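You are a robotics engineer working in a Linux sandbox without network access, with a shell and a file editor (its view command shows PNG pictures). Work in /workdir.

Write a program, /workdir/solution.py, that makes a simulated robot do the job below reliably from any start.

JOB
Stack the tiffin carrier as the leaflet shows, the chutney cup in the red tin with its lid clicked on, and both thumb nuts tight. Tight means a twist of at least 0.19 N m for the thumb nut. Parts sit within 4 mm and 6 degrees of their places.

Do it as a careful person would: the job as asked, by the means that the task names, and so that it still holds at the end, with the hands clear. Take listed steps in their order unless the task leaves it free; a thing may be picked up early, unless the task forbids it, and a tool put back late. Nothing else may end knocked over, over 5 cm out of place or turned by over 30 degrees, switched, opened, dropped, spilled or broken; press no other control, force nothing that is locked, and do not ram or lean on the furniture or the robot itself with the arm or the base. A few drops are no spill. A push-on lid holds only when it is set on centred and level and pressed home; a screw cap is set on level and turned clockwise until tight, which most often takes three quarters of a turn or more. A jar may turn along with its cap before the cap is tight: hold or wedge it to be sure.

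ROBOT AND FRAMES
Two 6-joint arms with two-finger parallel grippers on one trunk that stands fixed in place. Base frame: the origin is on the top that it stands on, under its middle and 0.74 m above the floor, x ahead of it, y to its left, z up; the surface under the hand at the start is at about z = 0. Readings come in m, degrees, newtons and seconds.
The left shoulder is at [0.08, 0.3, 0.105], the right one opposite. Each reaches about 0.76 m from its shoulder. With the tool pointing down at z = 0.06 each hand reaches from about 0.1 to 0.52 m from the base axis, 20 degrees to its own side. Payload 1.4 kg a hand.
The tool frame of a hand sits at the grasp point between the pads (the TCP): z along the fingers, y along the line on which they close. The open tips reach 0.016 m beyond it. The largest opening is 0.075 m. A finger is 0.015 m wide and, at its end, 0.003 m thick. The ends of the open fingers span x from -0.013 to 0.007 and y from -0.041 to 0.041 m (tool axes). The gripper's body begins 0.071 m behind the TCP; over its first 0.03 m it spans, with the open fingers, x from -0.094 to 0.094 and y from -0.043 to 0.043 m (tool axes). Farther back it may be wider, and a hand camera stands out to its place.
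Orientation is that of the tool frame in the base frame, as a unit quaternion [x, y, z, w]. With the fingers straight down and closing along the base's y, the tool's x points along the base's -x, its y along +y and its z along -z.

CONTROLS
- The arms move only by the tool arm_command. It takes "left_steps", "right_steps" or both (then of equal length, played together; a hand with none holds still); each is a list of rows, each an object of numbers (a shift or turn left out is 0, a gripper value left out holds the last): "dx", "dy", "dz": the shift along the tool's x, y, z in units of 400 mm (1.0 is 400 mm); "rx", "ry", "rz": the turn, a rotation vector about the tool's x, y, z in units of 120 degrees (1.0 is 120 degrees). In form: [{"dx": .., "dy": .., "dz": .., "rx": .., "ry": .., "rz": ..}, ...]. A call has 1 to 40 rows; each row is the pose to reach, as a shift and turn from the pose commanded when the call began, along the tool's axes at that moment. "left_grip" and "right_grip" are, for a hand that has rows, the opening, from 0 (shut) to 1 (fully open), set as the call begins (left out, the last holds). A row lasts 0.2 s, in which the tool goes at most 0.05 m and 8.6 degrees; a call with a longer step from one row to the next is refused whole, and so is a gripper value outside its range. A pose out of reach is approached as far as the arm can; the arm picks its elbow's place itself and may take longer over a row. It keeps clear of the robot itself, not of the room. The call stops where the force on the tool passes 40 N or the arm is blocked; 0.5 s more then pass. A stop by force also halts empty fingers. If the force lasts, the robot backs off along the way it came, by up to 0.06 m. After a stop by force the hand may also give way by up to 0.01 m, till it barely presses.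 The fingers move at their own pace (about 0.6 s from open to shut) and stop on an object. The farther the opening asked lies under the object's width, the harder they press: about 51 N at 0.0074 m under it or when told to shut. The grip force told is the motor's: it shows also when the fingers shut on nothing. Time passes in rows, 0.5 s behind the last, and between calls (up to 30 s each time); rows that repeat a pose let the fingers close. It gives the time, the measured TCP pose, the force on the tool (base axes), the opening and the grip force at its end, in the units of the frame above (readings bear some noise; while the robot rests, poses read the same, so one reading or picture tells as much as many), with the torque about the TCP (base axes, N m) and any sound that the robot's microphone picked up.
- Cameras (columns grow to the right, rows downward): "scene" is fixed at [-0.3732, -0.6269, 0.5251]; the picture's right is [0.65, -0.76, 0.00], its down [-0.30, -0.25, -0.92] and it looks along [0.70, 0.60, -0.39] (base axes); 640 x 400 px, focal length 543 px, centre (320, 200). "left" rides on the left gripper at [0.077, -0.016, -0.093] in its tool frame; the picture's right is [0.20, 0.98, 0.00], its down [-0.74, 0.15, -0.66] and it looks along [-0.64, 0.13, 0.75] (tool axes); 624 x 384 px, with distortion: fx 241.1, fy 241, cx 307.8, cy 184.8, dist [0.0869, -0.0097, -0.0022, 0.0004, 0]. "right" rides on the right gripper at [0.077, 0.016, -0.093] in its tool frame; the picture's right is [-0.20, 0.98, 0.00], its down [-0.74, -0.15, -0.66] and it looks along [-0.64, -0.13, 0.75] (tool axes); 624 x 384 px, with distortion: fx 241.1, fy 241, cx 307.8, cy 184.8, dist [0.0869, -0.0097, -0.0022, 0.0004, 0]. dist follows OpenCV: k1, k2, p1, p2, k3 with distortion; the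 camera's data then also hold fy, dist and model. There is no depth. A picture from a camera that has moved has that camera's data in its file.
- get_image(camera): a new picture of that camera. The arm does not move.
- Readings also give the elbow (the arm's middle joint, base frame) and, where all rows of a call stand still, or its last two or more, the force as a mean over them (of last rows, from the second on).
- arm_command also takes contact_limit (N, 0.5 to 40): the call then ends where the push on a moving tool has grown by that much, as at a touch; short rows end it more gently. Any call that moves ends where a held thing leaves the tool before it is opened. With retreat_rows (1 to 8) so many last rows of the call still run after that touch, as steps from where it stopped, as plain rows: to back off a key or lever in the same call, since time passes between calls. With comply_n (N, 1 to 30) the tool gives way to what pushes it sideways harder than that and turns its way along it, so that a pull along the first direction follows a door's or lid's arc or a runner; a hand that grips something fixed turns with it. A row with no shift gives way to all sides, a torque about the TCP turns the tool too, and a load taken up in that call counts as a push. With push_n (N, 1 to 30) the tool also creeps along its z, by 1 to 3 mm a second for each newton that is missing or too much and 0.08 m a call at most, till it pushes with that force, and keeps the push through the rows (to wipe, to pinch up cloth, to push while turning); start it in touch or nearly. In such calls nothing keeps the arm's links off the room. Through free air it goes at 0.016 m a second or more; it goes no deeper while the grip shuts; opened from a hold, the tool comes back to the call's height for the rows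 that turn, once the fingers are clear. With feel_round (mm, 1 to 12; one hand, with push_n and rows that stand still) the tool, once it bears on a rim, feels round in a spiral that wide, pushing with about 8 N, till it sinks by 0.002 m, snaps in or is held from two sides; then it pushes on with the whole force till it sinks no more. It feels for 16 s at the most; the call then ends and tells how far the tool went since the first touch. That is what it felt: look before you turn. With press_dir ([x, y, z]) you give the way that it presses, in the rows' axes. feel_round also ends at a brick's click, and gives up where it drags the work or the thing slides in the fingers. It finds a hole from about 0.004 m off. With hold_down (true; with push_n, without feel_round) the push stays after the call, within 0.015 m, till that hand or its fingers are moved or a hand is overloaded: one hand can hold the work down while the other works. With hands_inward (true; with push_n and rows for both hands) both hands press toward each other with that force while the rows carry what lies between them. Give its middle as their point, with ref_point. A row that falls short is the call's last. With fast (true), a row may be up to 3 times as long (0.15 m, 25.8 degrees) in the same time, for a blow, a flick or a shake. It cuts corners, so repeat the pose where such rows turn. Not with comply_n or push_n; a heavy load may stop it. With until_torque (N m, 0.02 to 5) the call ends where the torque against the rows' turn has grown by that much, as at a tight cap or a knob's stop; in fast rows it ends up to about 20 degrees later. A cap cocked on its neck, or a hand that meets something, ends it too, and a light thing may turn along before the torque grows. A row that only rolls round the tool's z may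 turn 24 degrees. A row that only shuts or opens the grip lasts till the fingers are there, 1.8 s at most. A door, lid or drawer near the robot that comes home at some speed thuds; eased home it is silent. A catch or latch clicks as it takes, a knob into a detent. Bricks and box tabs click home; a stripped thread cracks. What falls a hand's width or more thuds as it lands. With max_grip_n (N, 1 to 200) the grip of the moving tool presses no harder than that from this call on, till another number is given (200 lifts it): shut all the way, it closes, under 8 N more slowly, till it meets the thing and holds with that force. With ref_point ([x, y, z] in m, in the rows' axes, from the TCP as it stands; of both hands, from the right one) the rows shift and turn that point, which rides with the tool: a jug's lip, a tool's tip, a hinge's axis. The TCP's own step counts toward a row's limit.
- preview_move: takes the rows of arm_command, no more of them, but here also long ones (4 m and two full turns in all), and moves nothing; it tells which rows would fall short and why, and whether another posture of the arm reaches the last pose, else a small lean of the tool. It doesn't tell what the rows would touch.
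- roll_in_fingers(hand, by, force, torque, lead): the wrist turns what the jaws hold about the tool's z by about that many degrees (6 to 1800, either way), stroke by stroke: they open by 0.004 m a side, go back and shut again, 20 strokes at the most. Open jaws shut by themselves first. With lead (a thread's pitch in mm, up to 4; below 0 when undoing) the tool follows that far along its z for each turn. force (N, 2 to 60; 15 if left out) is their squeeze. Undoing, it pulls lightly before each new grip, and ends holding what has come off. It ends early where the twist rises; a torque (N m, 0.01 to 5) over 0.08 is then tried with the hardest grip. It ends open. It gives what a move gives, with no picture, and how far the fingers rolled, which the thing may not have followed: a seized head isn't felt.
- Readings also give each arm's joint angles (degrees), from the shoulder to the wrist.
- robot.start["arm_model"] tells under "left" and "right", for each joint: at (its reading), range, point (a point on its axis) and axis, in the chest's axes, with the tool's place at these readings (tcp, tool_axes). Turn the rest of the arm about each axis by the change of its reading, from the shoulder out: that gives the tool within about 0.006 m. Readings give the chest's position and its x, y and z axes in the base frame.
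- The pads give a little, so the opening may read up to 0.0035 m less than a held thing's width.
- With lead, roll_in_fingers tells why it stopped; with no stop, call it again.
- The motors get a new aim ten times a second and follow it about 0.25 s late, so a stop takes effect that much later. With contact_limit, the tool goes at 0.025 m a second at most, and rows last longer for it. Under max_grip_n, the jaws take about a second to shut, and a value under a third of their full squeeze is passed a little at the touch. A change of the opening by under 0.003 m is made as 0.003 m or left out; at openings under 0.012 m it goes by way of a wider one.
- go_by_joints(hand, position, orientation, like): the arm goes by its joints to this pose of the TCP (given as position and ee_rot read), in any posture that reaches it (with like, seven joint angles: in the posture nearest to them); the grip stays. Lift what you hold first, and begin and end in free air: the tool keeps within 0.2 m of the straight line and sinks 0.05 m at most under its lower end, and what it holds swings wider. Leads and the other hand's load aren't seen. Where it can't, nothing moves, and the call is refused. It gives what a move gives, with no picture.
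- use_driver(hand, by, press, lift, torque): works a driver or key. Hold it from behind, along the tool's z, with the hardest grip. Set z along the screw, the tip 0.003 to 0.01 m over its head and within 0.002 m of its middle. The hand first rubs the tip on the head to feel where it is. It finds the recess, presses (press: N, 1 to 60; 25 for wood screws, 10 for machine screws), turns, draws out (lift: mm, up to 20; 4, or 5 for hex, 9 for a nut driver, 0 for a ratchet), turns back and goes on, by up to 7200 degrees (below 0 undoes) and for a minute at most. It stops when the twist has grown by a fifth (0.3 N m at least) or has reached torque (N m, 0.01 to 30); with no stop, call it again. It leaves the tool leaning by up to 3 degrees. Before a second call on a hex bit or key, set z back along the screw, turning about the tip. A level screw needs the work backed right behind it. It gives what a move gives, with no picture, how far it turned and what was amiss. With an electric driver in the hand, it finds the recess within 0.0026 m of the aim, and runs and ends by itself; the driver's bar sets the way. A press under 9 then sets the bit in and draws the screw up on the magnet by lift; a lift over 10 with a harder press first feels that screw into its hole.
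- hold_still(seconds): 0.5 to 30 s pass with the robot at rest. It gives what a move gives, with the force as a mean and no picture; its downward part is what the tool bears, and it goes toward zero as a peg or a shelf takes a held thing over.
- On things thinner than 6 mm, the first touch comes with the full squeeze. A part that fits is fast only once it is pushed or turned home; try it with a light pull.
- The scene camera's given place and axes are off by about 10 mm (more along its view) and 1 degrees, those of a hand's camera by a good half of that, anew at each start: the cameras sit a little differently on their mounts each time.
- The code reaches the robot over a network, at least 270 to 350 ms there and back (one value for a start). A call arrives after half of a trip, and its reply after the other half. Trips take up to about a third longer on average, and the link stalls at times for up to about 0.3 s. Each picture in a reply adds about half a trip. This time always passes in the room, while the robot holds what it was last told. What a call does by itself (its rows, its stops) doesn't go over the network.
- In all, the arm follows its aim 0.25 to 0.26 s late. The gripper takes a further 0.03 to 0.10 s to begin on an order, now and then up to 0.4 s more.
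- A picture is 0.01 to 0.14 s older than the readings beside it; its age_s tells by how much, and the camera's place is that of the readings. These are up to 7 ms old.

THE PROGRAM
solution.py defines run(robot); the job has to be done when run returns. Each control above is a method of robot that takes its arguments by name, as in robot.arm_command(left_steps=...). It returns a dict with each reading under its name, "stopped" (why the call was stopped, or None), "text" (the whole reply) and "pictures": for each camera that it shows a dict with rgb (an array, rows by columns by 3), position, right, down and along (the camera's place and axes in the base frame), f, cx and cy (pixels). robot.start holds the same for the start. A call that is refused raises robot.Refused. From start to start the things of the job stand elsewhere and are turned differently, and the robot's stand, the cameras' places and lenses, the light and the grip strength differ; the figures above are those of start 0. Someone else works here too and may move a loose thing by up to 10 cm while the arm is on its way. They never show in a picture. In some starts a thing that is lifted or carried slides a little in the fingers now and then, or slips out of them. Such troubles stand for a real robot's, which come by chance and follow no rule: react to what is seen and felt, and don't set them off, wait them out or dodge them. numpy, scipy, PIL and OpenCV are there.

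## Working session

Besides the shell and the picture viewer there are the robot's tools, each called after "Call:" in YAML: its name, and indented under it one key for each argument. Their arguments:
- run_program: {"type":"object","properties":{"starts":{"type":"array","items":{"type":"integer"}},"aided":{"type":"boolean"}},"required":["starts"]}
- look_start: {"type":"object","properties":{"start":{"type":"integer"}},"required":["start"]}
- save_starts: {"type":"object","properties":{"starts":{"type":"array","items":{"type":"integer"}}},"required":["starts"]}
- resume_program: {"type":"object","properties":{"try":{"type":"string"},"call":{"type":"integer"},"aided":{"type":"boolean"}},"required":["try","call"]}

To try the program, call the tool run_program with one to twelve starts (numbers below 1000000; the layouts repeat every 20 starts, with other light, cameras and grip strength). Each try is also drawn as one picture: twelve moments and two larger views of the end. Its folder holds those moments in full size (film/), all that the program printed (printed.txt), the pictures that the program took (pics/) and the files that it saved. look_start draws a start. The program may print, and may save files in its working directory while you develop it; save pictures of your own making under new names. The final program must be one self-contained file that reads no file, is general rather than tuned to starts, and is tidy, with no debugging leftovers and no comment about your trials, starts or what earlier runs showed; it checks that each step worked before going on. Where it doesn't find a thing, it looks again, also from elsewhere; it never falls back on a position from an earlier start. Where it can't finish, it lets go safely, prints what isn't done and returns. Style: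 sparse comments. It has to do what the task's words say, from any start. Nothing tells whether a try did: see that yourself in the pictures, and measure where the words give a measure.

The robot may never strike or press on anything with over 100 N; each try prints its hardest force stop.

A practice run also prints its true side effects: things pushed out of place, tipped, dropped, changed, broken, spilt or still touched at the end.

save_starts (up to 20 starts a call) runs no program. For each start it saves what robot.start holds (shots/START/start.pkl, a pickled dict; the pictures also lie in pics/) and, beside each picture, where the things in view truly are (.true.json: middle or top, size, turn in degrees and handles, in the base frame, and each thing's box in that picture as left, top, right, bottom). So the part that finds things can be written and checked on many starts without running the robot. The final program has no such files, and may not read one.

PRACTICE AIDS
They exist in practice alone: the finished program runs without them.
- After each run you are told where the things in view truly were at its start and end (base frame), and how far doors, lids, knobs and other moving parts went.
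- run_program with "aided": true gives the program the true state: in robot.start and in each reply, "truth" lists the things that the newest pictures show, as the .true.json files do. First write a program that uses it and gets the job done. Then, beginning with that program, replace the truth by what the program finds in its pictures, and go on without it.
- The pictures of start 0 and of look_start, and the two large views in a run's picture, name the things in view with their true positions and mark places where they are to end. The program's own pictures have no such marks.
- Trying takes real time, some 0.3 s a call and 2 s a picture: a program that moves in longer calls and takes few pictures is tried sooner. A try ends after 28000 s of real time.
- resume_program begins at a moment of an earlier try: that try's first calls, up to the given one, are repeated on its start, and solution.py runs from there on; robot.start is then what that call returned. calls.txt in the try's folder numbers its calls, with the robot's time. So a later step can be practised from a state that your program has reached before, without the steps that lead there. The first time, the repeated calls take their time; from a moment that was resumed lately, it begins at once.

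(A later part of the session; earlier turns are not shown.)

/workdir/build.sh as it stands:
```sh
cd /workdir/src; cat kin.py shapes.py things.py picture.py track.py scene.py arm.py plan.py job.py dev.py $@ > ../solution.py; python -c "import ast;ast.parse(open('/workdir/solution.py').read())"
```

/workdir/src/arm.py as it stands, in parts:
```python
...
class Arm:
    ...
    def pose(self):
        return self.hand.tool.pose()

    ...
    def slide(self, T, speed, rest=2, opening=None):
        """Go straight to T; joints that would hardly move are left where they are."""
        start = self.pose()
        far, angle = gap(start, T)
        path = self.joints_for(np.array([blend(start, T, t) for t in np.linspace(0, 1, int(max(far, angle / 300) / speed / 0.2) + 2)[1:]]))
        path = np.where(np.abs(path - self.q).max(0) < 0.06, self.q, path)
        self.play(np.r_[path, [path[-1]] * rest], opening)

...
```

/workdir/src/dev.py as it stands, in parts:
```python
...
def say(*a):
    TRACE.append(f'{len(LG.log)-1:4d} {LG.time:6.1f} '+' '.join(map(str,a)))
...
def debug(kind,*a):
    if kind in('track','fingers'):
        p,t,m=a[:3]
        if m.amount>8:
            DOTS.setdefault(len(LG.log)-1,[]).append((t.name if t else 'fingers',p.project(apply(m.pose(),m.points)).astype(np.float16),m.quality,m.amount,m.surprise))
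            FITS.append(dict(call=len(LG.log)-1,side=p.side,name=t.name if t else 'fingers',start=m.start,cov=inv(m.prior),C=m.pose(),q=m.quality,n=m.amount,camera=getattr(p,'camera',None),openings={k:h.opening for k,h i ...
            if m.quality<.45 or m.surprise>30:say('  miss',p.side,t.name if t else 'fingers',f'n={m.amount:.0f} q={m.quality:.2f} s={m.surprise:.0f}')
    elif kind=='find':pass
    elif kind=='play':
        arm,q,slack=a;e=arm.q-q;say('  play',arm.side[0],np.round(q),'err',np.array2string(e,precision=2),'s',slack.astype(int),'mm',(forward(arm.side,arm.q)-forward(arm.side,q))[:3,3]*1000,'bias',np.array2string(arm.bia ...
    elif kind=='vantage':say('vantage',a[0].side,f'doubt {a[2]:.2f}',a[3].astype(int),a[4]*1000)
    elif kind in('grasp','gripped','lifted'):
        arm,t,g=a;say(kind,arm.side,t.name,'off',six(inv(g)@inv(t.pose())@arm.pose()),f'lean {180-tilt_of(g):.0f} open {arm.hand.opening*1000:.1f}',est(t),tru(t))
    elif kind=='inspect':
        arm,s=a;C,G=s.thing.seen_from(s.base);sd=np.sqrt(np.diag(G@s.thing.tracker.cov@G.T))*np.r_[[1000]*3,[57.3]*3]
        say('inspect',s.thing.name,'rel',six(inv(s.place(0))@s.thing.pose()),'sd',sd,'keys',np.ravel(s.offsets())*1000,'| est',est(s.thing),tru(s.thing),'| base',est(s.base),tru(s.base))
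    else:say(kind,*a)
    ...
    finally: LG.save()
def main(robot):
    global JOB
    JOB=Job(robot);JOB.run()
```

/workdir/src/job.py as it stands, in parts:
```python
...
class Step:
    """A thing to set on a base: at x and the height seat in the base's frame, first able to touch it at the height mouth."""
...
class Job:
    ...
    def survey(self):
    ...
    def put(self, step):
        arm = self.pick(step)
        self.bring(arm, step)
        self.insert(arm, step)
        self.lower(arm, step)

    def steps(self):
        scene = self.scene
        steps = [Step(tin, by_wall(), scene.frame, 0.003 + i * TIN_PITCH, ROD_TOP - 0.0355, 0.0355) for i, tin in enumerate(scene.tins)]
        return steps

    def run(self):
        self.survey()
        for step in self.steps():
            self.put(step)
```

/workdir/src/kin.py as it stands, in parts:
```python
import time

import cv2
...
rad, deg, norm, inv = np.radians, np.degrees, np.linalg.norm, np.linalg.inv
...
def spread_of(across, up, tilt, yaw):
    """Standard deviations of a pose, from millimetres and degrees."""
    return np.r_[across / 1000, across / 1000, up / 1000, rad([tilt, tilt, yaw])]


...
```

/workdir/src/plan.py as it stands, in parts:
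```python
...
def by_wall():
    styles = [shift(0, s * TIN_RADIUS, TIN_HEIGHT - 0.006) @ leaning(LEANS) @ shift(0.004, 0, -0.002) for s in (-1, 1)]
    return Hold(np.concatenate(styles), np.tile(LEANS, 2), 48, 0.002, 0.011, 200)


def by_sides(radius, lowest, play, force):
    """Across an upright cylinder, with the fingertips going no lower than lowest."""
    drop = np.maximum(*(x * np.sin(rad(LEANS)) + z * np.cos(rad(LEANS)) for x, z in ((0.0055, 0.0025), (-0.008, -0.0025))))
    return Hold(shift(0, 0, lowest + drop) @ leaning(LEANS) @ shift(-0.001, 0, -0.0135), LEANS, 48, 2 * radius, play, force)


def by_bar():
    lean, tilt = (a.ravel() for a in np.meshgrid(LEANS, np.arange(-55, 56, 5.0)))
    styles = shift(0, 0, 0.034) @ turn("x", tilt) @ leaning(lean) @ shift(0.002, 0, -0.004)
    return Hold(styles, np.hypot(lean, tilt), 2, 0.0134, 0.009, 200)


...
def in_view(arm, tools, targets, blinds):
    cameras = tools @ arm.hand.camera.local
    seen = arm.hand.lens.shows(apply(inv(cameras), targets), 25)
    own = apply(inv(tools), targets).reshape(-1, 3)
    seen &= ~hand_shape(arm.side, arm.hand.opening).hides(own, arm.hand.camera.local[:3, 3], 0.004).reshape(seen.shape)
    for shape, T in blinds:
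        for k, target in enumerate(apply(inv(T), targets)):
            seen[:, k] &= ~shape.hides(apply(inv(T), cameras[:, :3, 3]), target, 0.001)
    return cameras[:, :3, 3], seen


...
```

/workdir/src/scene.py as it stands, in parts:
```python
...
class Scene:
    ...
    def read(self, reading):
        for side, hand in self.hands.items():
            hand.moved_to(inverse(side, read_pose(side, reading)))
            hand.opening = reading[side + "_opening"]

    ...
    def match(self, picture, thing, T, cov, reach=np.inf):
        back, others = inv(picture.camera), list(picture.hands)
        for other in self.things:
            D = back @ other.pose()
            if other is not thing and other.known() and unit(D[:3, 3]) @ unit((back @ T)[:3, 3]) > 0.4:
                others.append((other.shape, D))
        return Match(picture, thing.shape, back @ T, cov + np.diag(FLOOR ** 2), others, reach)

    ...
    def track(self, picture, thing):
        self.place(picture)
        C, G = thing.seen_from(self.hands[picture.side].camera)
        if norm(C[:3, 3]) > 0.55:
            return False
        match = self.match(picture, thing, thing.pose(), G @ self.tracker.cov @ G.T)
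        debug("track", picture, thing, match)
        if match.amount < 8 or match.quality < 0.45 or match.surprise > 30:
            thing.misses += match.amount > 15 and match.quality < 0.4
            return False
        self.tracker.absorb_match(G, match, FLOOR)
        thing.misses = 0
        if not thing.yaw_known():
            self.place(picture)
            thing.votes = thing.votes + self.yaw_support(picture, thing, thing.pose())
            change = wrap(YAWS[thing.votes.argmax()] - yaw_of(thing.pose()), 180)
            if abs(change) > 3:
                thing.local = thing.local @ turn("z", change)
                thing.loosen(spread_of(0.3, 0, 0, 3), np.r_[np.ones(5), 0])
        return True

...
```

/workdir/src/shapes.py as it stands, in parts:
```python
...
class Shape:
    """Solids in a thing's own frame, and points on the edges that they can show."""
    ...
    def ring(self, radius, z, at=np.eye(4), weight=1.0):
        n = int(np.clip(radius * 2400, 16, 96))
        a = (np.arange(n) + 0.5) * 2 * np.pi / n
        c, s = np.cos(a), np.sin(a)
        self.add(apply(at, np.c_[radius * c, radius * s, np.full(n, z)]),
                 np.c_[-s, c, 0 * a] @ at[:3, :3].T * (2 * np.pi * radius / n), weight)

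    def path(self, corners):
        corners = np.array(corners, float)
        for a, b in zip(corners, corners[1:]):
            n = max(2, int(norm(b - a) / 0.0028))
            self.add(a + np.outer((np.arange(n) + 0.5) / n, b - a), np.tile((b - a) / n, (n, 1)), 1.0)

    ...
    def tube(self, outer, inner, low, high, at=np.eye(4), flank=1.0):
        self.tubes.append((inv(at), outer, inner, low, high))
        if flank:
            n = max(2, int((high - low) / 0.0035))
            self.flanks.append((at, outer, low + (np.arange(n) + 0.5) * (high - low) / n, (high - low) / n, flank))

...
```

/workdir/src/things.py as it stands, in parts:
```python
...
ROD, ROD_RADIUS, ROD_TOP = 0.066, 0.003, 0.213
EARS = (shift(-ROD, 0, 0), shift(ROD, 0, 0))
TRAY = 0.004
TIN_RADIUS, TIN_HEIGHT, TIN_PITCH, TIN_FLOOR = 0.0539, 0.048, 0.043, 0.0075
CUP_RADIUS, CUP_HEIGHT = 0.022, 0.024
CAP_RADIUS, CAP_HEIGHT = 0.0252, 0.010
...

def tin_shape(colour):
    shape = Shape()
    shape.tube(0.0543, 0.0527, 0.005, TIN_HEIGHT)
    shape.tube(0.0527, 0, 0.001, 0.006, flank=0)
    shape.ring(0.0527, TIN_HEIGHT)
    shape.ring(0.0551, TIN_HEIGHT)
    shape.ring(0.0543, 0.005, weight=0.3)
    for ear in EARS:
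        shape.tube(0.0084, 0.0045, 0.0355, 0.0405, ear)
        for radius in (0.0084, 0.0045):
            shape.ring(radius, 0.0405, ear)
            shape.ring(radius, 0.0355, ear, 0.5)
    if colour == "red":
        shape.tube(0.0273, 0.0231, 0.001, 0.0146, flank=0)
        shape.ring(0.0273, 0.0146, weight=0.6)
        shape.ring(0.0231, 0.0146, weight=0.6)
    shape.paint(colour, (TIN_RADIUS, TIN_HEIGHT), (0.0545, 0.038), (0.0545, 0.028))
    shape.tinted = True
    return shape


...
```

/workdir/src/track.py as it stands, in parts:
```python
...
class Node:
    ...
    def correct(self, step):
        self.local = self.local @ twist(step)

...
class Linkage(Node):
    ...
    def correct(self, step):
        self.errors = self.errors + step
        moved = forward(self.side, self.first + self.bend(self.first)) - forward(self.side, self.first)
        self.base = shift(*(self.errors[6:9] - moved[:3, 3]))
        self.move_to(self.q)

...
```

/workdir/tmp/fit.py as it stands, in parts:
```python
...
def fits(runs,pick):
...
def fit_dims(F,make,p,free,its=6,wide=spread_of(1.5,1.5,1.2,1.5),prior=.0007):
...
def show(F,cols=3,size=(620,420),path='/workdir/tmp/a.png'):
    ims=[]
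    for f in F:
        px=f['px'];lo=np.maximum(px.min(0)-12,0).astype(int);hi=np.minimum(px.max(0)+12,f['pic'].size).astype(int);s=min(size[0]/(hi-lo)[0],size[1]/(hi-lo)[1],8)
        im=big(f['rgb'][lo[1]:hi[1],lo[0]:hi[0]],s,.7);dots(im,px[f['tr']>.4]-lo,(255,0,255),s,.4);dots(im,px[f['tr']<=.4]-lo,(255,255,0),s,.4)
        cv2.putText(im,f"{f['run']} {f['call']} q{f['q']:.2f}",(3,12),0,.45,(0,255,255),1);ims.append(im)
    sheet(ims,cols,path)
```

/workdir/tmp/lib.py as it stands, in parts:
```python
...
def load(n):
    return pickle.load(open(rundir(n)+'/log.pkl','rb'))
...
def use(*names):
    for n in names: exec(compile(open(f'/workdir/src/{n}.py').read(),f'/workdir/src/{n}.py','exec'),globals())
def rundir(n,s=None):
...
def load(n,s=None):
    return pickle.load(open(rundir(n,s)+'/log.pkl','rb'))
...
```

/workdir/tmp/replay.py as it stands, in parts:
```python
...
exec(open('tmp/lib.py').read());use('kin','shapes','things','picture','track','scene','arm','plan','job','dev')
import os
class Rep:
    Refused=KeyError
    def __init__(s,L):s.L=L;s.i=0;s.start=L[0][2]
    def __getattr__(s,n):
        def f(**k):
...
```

View /workdir/tmp/a.png

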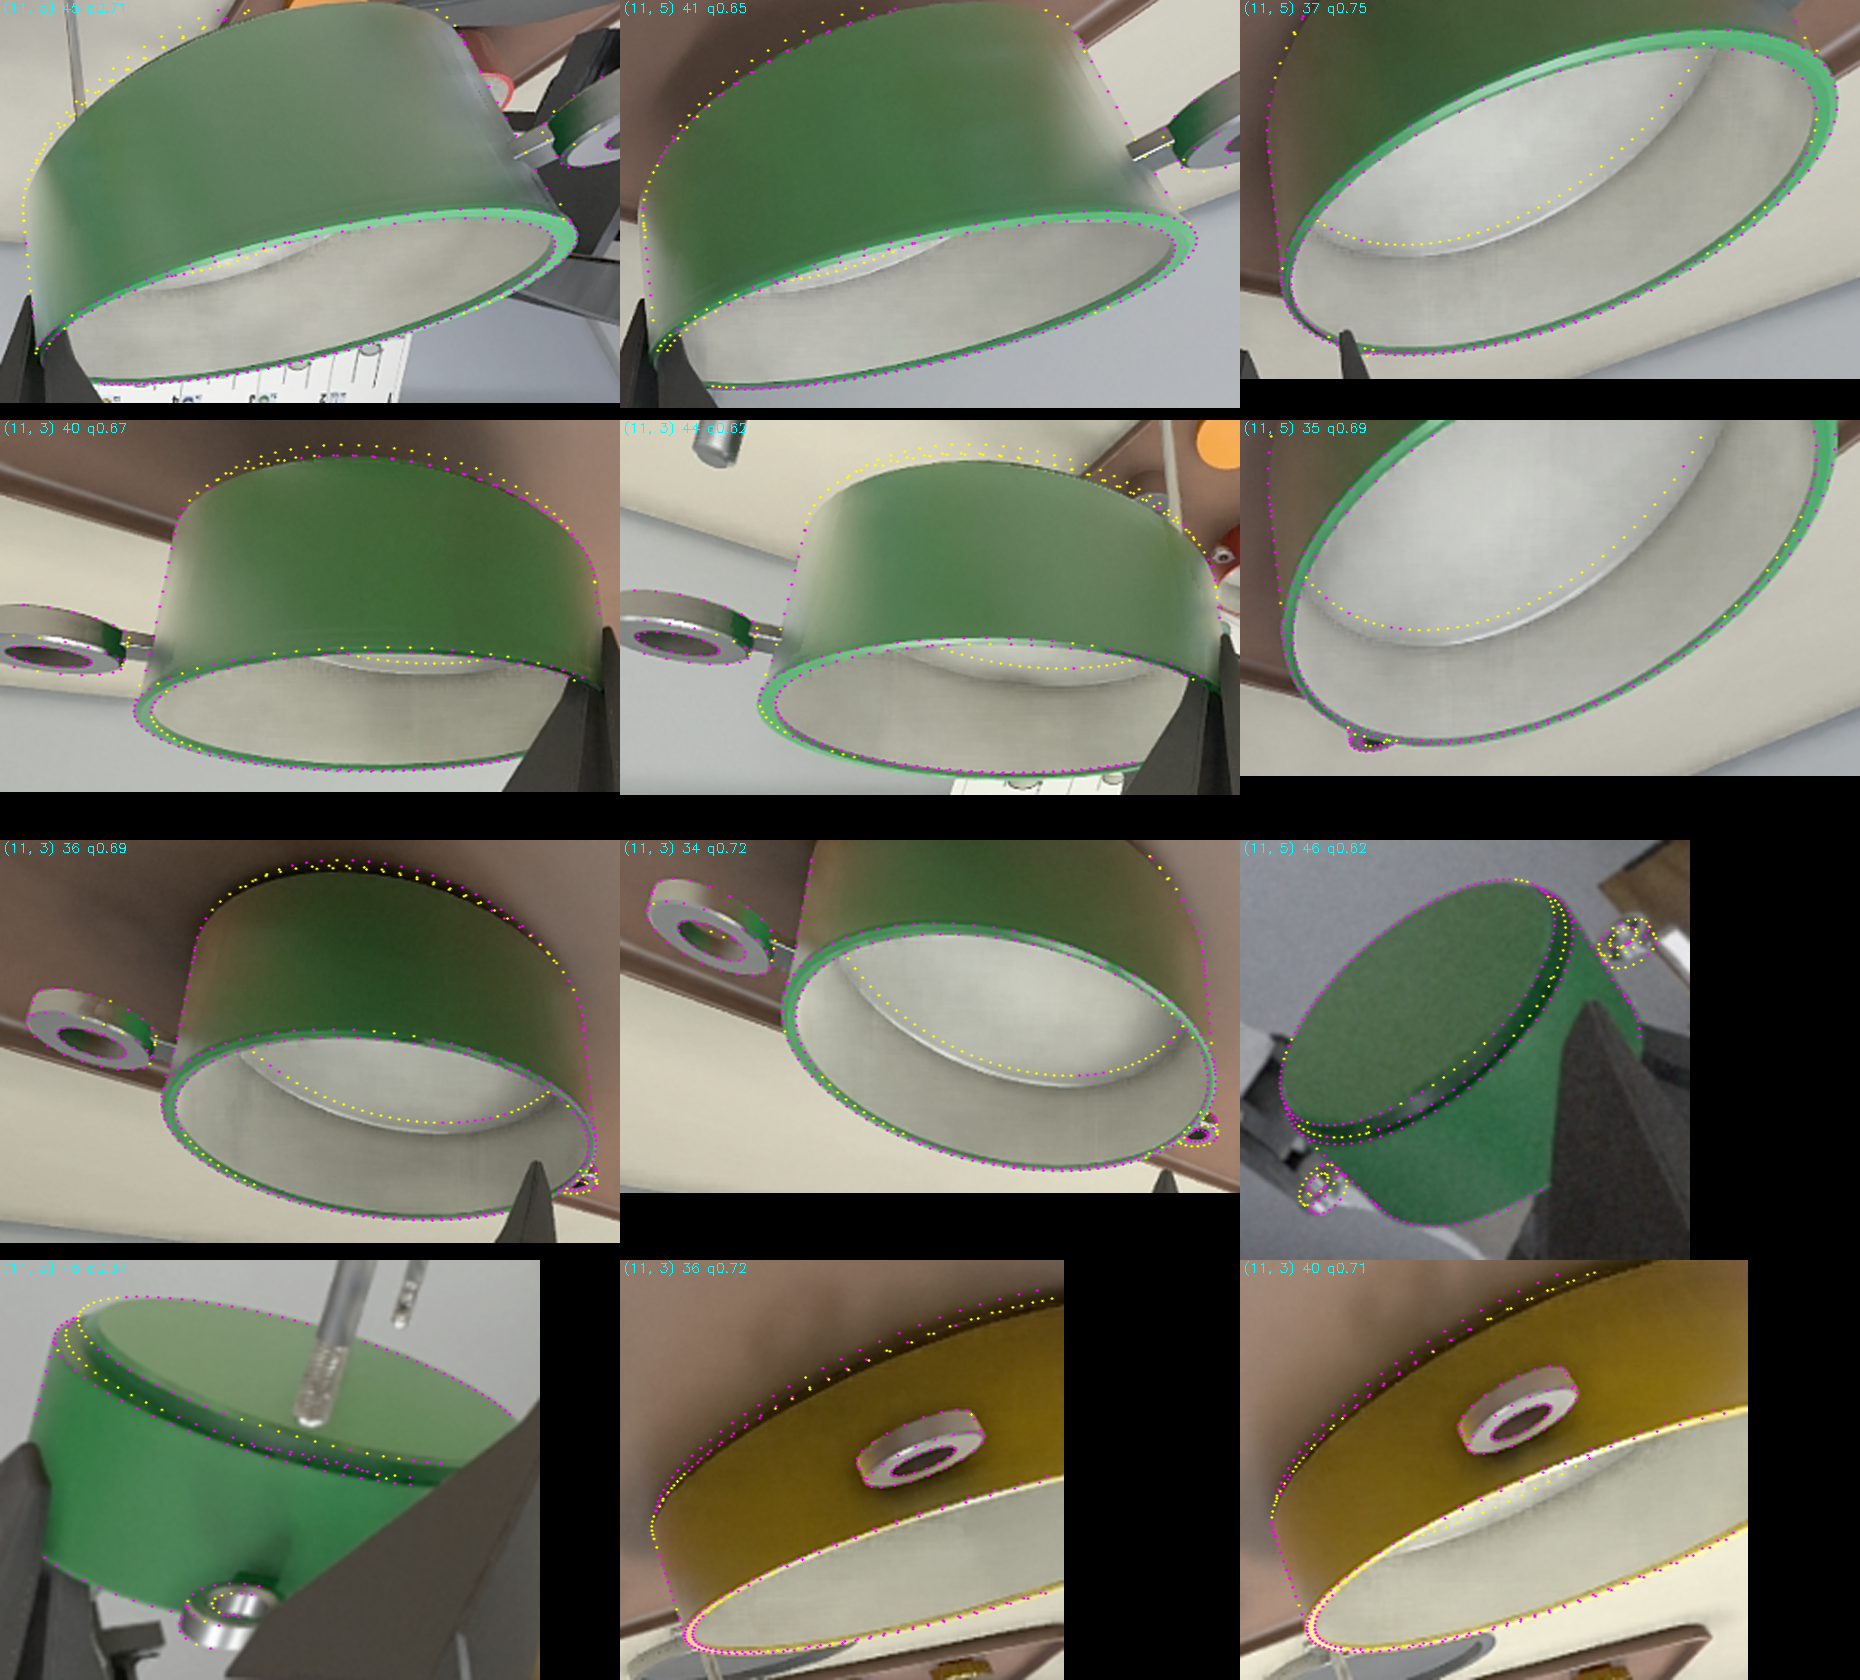

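```bash
cd /workdir; export OMP_NUM_THREADS=1; cat > tmp/t.py <<'E'
exec(open('tmp/fit.py').read())
def make(ri,ro,rw,H,c,rb,fl,rf,eo,ei,e0,e1,bead=.042):
    s=Shape();s.tube(rw,ri,c,bead);s.tube(ro,ri,bead,H);s.tube(rb,0,0,c,flank=0);s.tube(ri,0,c,.0072,flank=0);s.ring(ri,H);s.ring(ro,H);s.ring(rw,c,weight=.5);s.ring(rb,0,weight=.5);s.ring(rf,fl,weight=.3)
    for e in EARS:
        s.tube(eo,ei,e0,e1,e)
        for r in(eo,ei):s.ring(r,e1,e);s.ring(r,e0,e)
    return s
F=fits([(11,5),(11,3)],lambda f:f['name'].endswith('tin') and norm(f['C'][:3,3])<.3 and f['n']>40)
p=dict(ri=.0527,ro=.0551,rw=.0543,H=.048,c=.007,rb=.0505,fl=.0085,rf=.052,eo=.0084,ei=.0045,e0=.0355,e1=.041)
for i in range(2):p=fit_dims(F,make,p,[k for k in p if k not in('H',)],8,prior=.002)
F=sorted(F,key=lambda f:norm(f['C'][:3,3]));show(F[:1]+F[2:3]+F[4:5]+F[8:9],2,(930,560))
E
python tmp/t.py
```

```text
Traceback (most recent call last):
  File "/workdir/tmp/t.py", line 10, in <module>
    for i in range(2):p=fit_dims(F,make,p,[k for k in p if k not in('H',)],8,prior=.002)
                        ~~~~~~~~^^^^^^^^^^^^^^^^^^^^^^^^^^^^^^^^^^^^^^^^^^^^^^^^^^^^^^^^
  File "<string>", line 25, in fit_dims
IndexError: boolean index did not match indexed array along axis 0; size of axis is 654 but size of corresponding boolean axis is 656
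```

View /workdir/tmp/a.png

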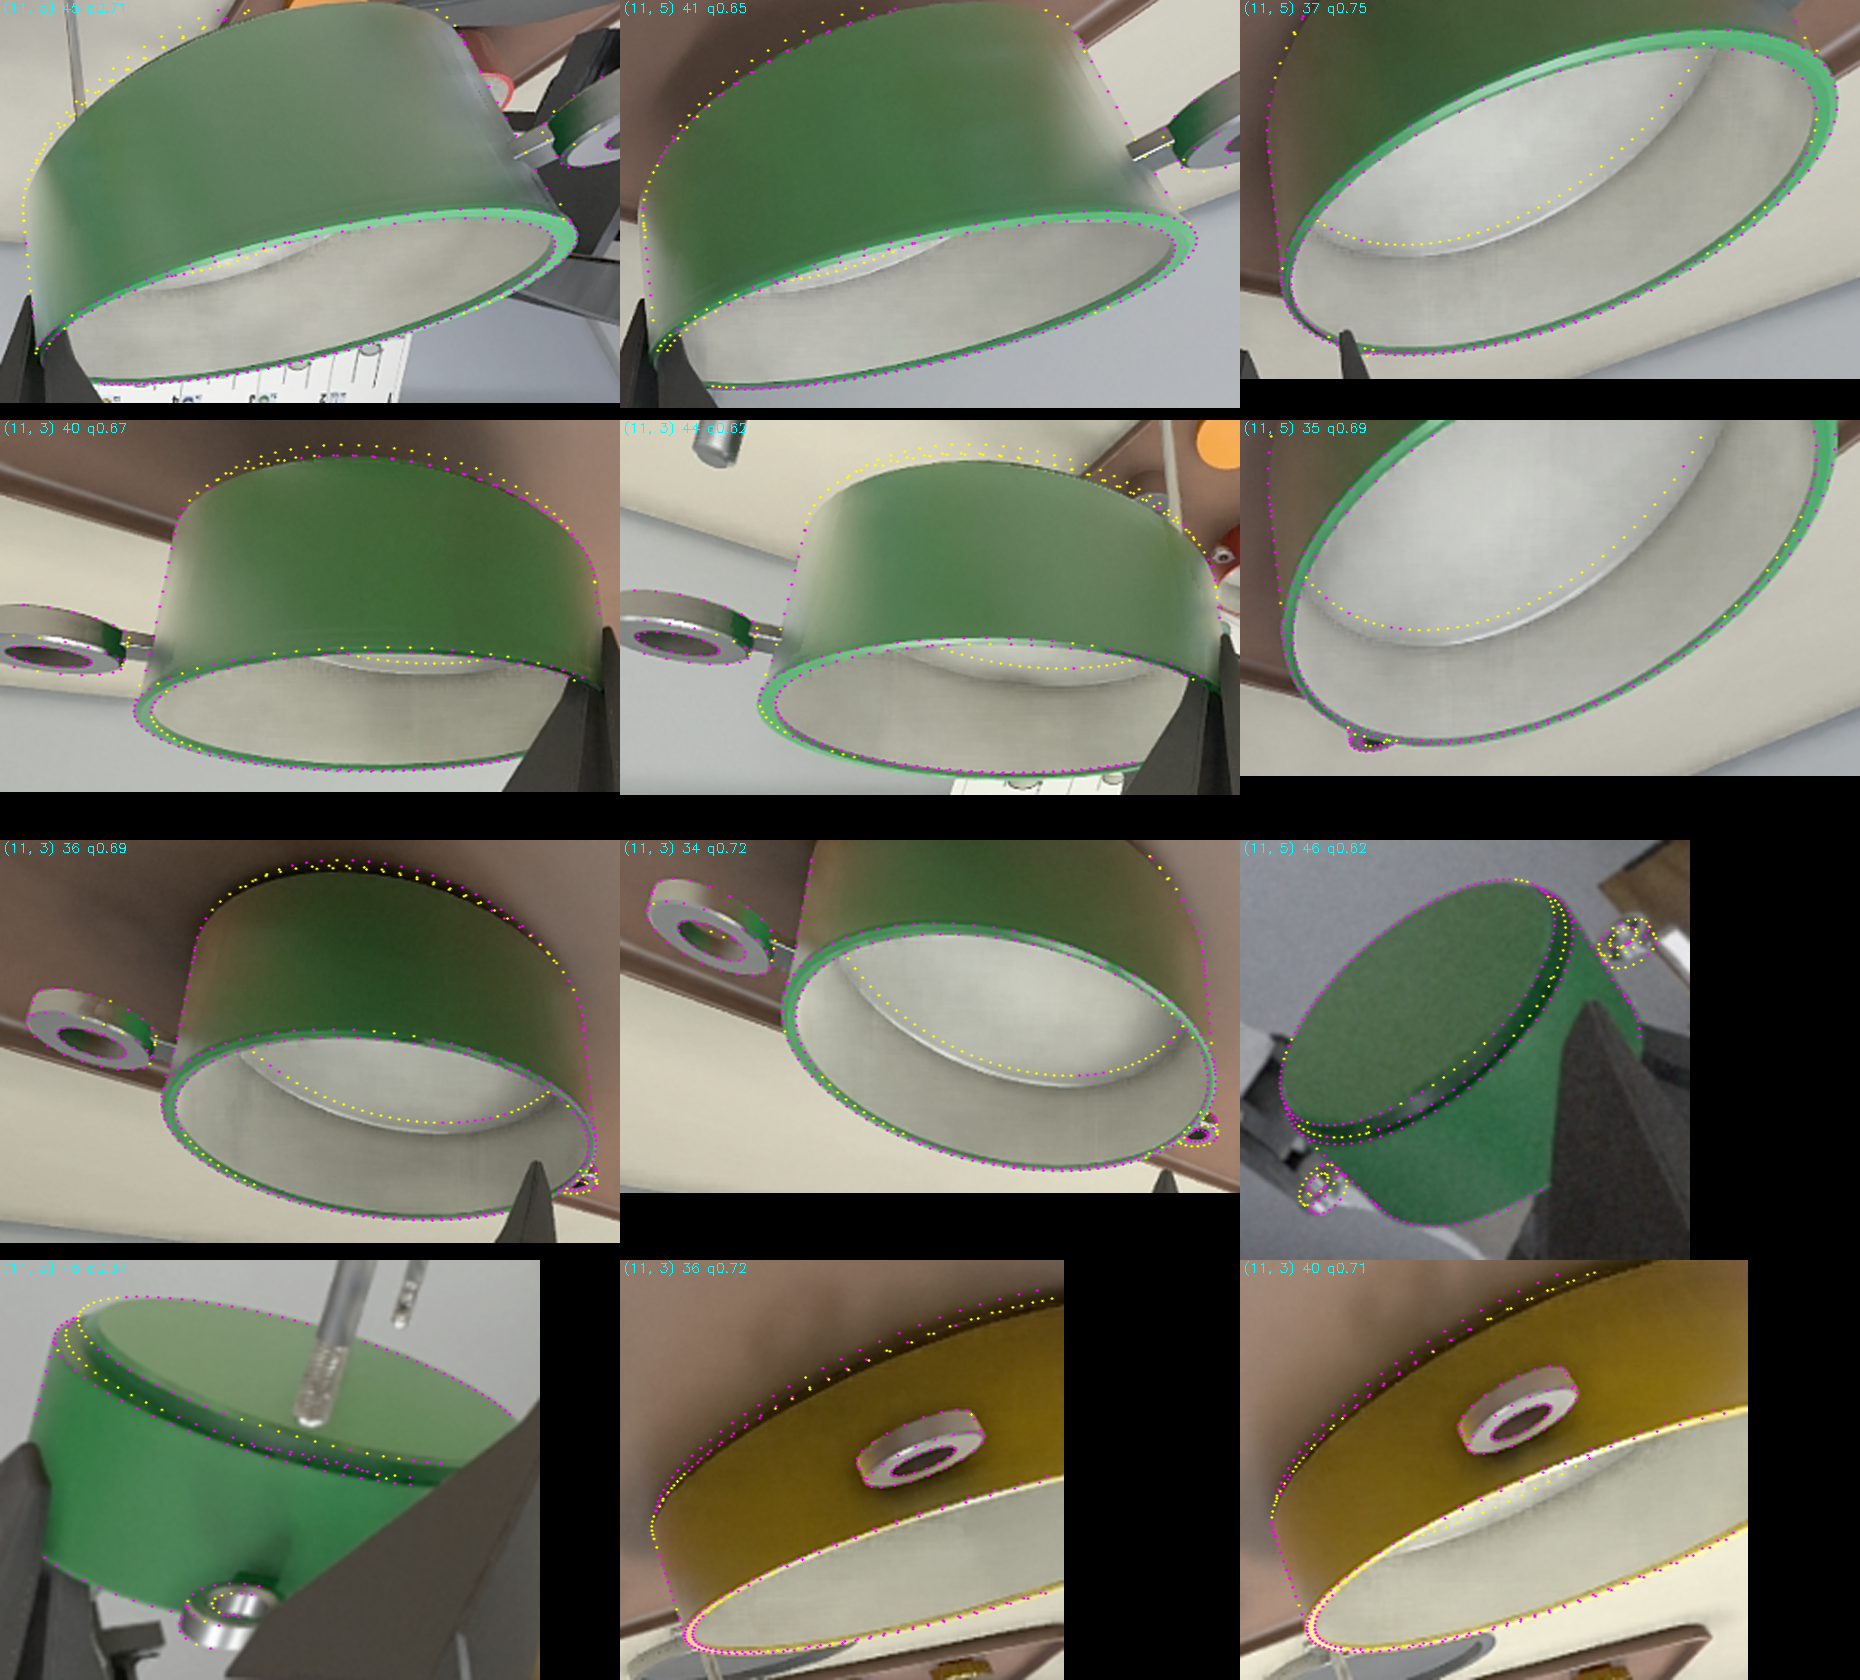

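```bash
cd /workdir; export OMP_NUM_THREADS=1; sed -i 's/c=.007,/c=.00693,/' tmp/t.py; python tmp/t.py && echo ok
```

```text
q [0.7  0.75 0.77] 13 {'ri': '52.65±0.04', 'ro': '54.90±0.04', 'rw': '54.53±0.05', 'c': '7.24±0.08', 'rb': '51.45±0.11', 'fl': '9.54±0.26', 'rf': '52.93±0.39', 'eo': '8.40±0.04', 'ei': '4.56±0.05', 'e0': '35.50±0.09', 'e1': '41.09±0.08'}
q [0.7  0.75 0.77] 13 {'ri': '52.68±0.04', 'ro': '54.90±0.04', 'rw': '54.55±0.05', 'c': '7.20±0.08', 'rb': '51.90±0.11', 'fl': '9.52±0.27', 'rf': '52.87±0.40', 'eo': '8.41±0.04', 'ei': '4.55±0.05', 'e0': '35.43±0.09', 'e1': '41.03±0.08'}
ok
```

View /workdir/tmp/a.png

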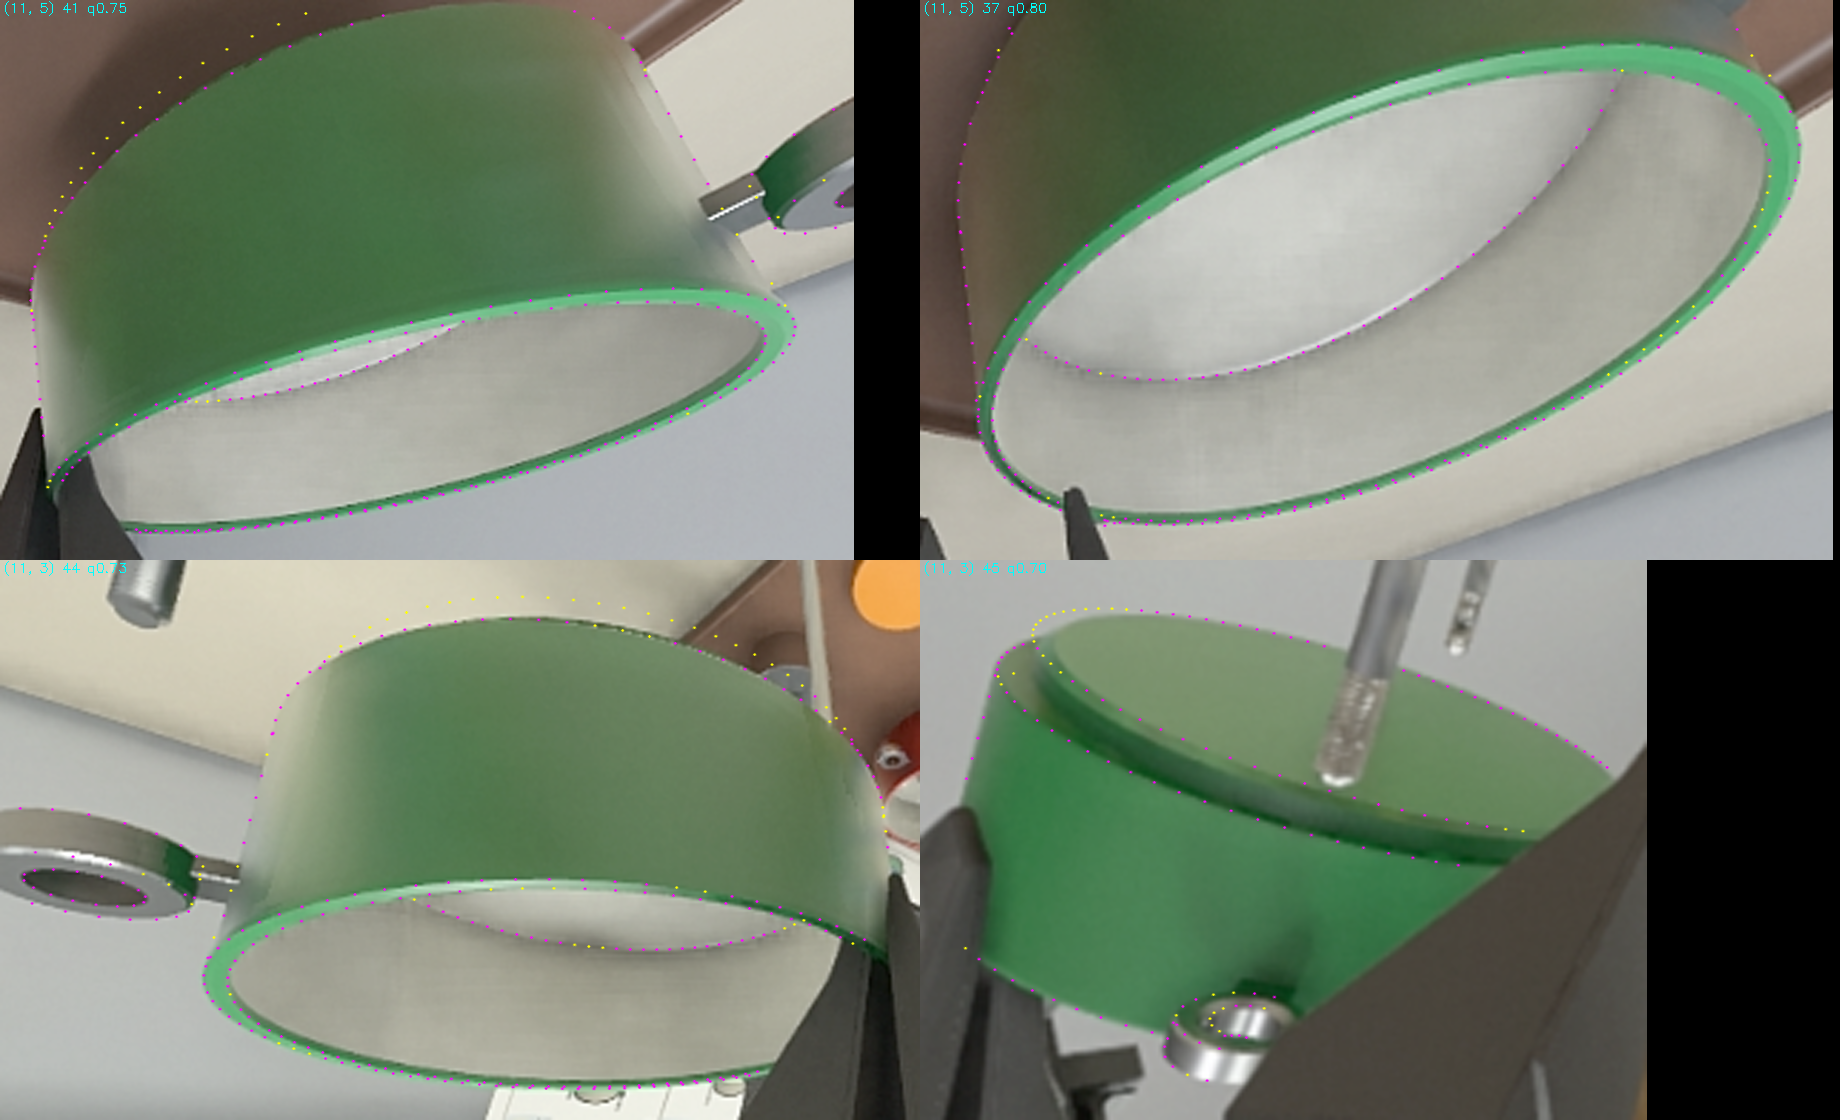

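```bash
cd /workdir; export OMP_NUM_THREADS=1; cat > tmp/ed.py <<'E'
def sub(f,old,new,count=1):
    p='/workdir/src/'+f+'.py';s=open(p).read();assert old in s,(f,old);open(p,'w').write(s.replace(old,new) if count==0 else s.replace(old,new,count))
def between(f,a,b,new):
    p='/workdir/src/'+f+'.py';s=open(p).read();i=s.index(a);j=s.index(b,i+1) if b else len(s);open(p,'w').write(s[:i]+new+s[j:])
E
python - <<'E'
exec(open('tmp/ed.py').read())
between('things','def tin_shape','    if colour == "red"','''def tin_shape(colour):
    shape = Shape()
    shape.tube(0.0545, 0.0527, 0.0072, TIN_HEIGHT)
    shape.tube(0.0527, 0, 0.0072, TIN_FLOOR, flank=0)
    shape.tube(0.0498, 0, 0, 0.0072, flank=0)
    shape.ring(0.0527, TIN_HEIGHT)
    shape.ring(0.055, TIN_HEIGHT)
    shape.ring(0.0545, 0.0072, weight=0.4)
    shape.ring(0.0498, 0, weight=0.2)
    shape.ring(0.0526, TIN_FLOOR, weight=0.2)
    for ear in EARS:
        shape.tube(0.0084, 0.0045, TIN_EYE, 0.041, ear)
        for radius in (0.0084, 0.0045):
            shape.ring(radius, 0.041, ear)
            shape.ring(radius, TIN_EYE, ear, 0.7)
''')
sub('things','TIN_PITCH, TIN_FLOOR = 0.0539, 0.048, 0.043, 0.0075','TIN_PITCH, TIN_FLOOR, TIN_EYE = 0.0539, 0.048, 0.041, 0.0093, 0.0355')
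sub('shapes','np.clip(radius * 2400, 16, 96)','np.clip(radius * 3600, 24, 110)')
sub('arm','np.r_[path, [path[-1]] * rest]','np.r_[path, np.repeat(path[-1:], rest, 0)]')
sub('scene','match = self.match(picture, thing, thing.pose(), G @ self.tracker.cov @ G.T)','match = self.match(picture, thing, thing.pose(), 1.5 * G @ self.tracker.cov @ G.T + np.diag(SLACK ** 2))')
sub('scene','YAWS = ','SLACK = spread_of(0.8, 0.8, 0.5, 0.5)\nYAWS = ')
sub('plan','targets), 25)','targets), 45)')
sub('plan','arm.hand.camera.local[:3, 3], 0.004)','arm.hand.camera.local[:3, 3], 0.011)')
sub('kin','import time\n','import os\nimport time\n\nos.environ.setdefault("OMP_NUM_THREADS", "1")\n')
sub('kin','SIDES = ','cv2.setNumThreads(1)\n\nSIDES = ')
between('job','    def steps(self):',None,'''    def steps(self):
        scene = self.scene
        steps = [Step(tin, by_wall(), scene.frame, 0.004 + i * TIN_PITCH, ROD_TOP - TIN_EYE, TIN_EYE) for i, tin in enumerate(scene.tins)]
        steps += [Step(scene.cup, by_sides(CUP_RADIUS, 0.011, 0.008, 20), scene.tins[3], TIN_FLOOR, 0.0146),
                  Step(scene.cap, by_sides(CAP_RADIUS, 0.0015, 0.008, 15), scene.cup, 0.019, CUP_HEIGHT),
                  Step(scene.lid, by_sides(0.0105, 0.0105, 0.009, 200), scene.frame, 0.169, ROD_TOP - 0.006, 0.006),
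                  Step(scene.handle, by_bar(), scene.frame, 0.194, ROD_TOP)]
        return steps

    def run(self):
        self.survey()
        for step in self.steps():
            debug("step", step)
            self.put(step)
''')
between('dev','def main(robot):',None,'''def snapshot(tag):
    sc=JOB.scene;N=sc.tracker.nodes
    d=dict(cov=sc.tracker.cov,limits=sc.limits,nodes=[{k:(('node',N.index(v)) if isinstance(v,Node) else v) for k,v in vars(n).items() if k in('parent','local','q','first','errors','found','misses','votes','ruled_out','spin')} for n in N],
        hands={s:dict(mount=h.mount,opening=h.opening,finger_fits=h.finger_fits) for s,h in sc.hands.items()},arms=[dict(aim=a.aim,bias=a.bias) for a in JOB.arms],lens={s:vars(h.lens) for s,h in sc.hands.items()})
    pickle.dump(d,open(f'snap_{len(LG.log)-1+OFFSET}.pkl','wb'));say('SNAP',tag,len(LG.log)-1+OFFSET)
OFFSET=0
def resume(robot,folder,call):
    global JOB,OFFSET
    OFFSET=call;d=pickle.load(open(f'/workdir/runs/{folder}/snap_{call}.pkl','rb'))
    first=folder
    st=pickle.load(open('/workdir/shots/%d/start.pkl'%(int(folder.split('start')[1])%20),'rb'));robot.start=st
    JOB=Job(robot);sc=JOB.scene;N=sc.tracker.nodes;sc.tracker.cov=d['cov'];sc.limits=d['limits']
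    for n,v in zip(N,d['nodes']):
        for k,x in v.items():setattr(n,k,N[x[1]] if isinstance(x,tuple) and x and x[0]=='node' else x)
        if isinstance(n,Linkage):n.correct(0)
    for s,h in sc.hands.items():vars(h).update(d['hands'][s]);vars(h.lens).update(d['lens'][s])
    for a,v in zip(JOB.arms,d['arms']):vars(a).update(v)
    return JOB
def main(robot):
    global JOB
    JOB=Job(robot);JOB.run()
''')
sub('dev',"    elif kind=='find':pass","    elif kind=='find':pass\n    elif kind=='step':snapshot(a[0].thing.name)")
E
sh build.sh
```

```text
(no output)
```

Call:
run_program:
  starts: [5,3]
  aided: true

```text
start 5: the program ran to its end; ended at 381 s after 162 calls; force stops 0; side effects: tiffin red is still touched; picture: runs/012_start5/film.png
truly, at the start (base frame, m): tiffin frame middle [0.286, -0.025, 0.106], turned -11.0 degrees; green tiffin tin middle [0.395, -0.395, 0.028], turned -84.0 degrees; blue tiffin tin middle [0.226, 0.269, 0.029], turned 157.0 degrees; yellow tiffin tin middle [0.246, -0.221, 0.028], turned -91.0 degrees; red tiffin tin middle [0.392, 0.27, 0.028], turned -84.0 degrees; chutney cup middle [0.445, 0.116, 0.016], turned -10.0 degrees; tiffin lid middle [0.39, -0.217, 0.017], turned -92.0 degrees; tiffin handle middle [0.251, -0.399, 0.025], turned -80.0 degrees; chutney cup lid middle [0.343, 0.142, 0.009], turned -73.0 degrees; thumb nut middle [0.27, 0.135, 0.011], turned -90.0 degrees; thumb nut middle [0.213, 0.135, 0.011], turned -90.0 degrees; large tiffin tray middle [0.32, -0.307, 0.006], turned -88.0 degrees; small tiffin tray middle [0.32, 0.225, 0.006], turned -90.0 degrees; tiffin leaflet middle [0.586, 0.263, 0.133], turned -89.0 degrees
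truly, at the end (base frame, m): tiffin frame middle [0.289, -0.022, 0.106], turned -11.0 degrees; green tiffin tin middle [0.289, -0.023, 0.029], turned -12.0 degrees; blue tiffin tin middle [0.289, -0.023, 0.071], turned 169.0 degrees; yellow tiffin tin middle [0.291, -0.022, 0.113], turned -12.0 degrees; red tiffin tin middle [0.385, 0.273, 0.08], turned -84.0 degrees; chutney cup middle [0.445, 0.116, 0.016], turned -10.0 degrees; tiffin lid middle [0.39, -0.217, 0.017], turned -92.0 degrees; tiffin handle middle [0.251, -0.399, 0.025], turned -80.0 degrees; chutney cup lid middle [0.343, 0.142, 0.009], turned -73.0 degrees; thumb nut middle [0.27, 0.135, 0.011], turned -90.0 degrees; thumb nut middle [0.213, 0.135, 0.011], turned -90.0 degrees; small tiffin tray middle [0.32, 0.225, 0.006], turned -90.0 degrees; tiffin leaflet middle [0.586, 0.263, 0.133], turned -89.0 degrees; large tiffin tray middle [0.32, -0.307, 0.006], turned -88.0 degrees; roti cloth middle [0.156, 0.681, 0.013], its own corners [[0.08, 0.686, 0.001], [0.156, 0.728, 0.001], [0.282, 0.732, 0.001], [0.169, 0.63, 0.001]], 30% lying open
Traceback (most recent call last):
  File "solution.py", line 1430, in put
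    self.bring(arm, step)
    ~~~~~~~~~~^^^^^^^^^^^
  File "solution.py", line 1378, in bring
    column = self.column(arm, step.tool(step.seat), step.tool(step.top() + 0.02), step.hold.loose)
  File "solution.py", line 1331, in column
    return arm.balls(arm.joints_for(poses), opening).reshape(-1, 4)
                     ~~~~~~~~~~~~~~^^^^^^^
  File "solution.py", line 1123, in joints_for
    raise Setback("out of the %s arm's reach" % self.side)
<run_path>.Setback: out of the left arm's reach

start 3: the program ran to its end; ended at 203 s after 75 calls; force stops 0; side effects: none; picture: runs/012_start3/film.png
truly, at the start (base frame, m): tiffin frame middle [0.356, -0.091, 0.106], turned -85.0 degrees; green tiffin tin middle [0.445, -0.482, 0.028], turned -84.0 degrees; blue tiffin tin middle [0.296, 0.21, 0.028], turned -98.0 degrees; yellow tiffin tin middle [0.296, -0.308, 0.028], turned -91.0 degrees; red tiffin tin middle [0.439, 0.203, 0.028], turned -87.0 degrees; chutney cup middle [0.455, 0.067, 0.016], turned -93.0 degrees; tiffin lid middle [0.434, -0.275, 0.017], turned 81.0 degrees; tiffin handle middle [0.301, -0.486, 0.025], turned -80.0 degrees; chutney cup lid middle [0.375, 0.071, 0.009], turned -93.0 degrees; thumb nut middle [0.31, 0.074, 0.011], turned -93.0 degrees; thumb nut middle [0.253, 0.077, 0.011], turned -93.0 degrees; large tiffin tray middle [0.37, -0.394, 0.006], turned -88.0 degrees; small tiffin tray middle [0.365, 0.162, 0.006], turned -93.0 degrees; tiffin leaflet middle [0.64, 0.22, 0.133], turned -90.0 degrees; roti cloth middle [0.206, 0.631, 0.013], its own corners [[0.13, 0.636, 0.001], [0.206, 0.678, 0.001], [0.332, 0.682, 0.001], [0.219, 0.58, 0.001]], 30% lying open
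truly, at the end (base frame, m): tiffin frame middle [0.356, -0.091, 0.106], turned -85.0 degrees; green tiffin tin middle [0.358, -0.09, 0.03], turned -85.0 degrees; blue tiffin tin middle [0.296, 0.21, 0.028], turned -98.0 degrees; yellow tiffin tin middle [0.296, -0.308, 0.028], turned -91.0 degrees; red tiffin tin middle [0.439, 0.203, 0.028], turned -87.0 degrees; chutney cup middle [0.455, 0.067, 0.016], turned -93.0 degrees; tiffin lid middle [0.434, -0.275, 0.017], turned 81.0 degrees; tiffin handle middle [0.301, -0.486, 0.025], turned -80.0 degrees; chutney cup lid middle [0.375, 0.071, 0.009], turned -93.0 degrees; small tiffin tray middle [0.365, 0.162, 0.006], turned -93.0 degrees; tiffin leaflet middle [0.64, 0.22, 0.133], turned -90.0 degrees; roti cloth middle [0.206, 0.631, 0.013], its own corners [[0.13, 0.636, 0.001], [0.206, 0.678, 0.001], [0.332, 0.682, 0.001], [0.219, 0.58, 0.001]], 30% lying open
Traceback (most recent call last):
  File "solution.py", line 1118, in travel
    self.play(np.array([np.interp(np.r_[t, t[-1]], along, joint) for joint in corners.T]).T, opening)
    ~~~~~~~~~^^^^^^^^^^^^^^^^^^^^^^^^^^^^^^^^^^^^^^^^^^^^^^^^^^^^^^^^^^^^^^^^^^^^^^^^^^^^^^^^^^^^^^^^
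  File "solution.py", line 1110, in play
    self.send(forward(self.side, np.array(aims)), opening, **options)
    ~~~~~~~~~^^^^^^^^^^^^^^^^^^^^^^^^^^^^^^^^^^^^^^^^^^^^^^^^^^^^^^^^
  File "solution.py", line 1095, in send
    self.take(self.robot.arm_command(**options))
    ~~~~~~~~~^^^^^^^^^^^^^^^^^^^^^^^^^^^^^^^^^^^
  File "solution.py", line 1068, in take
    raise Setback("the %s arm was stopped: %s" % (self.side, reading["stopped"] or "out of reach"))
<run_path>.Setback: the right arm was stopped: out of reach
```

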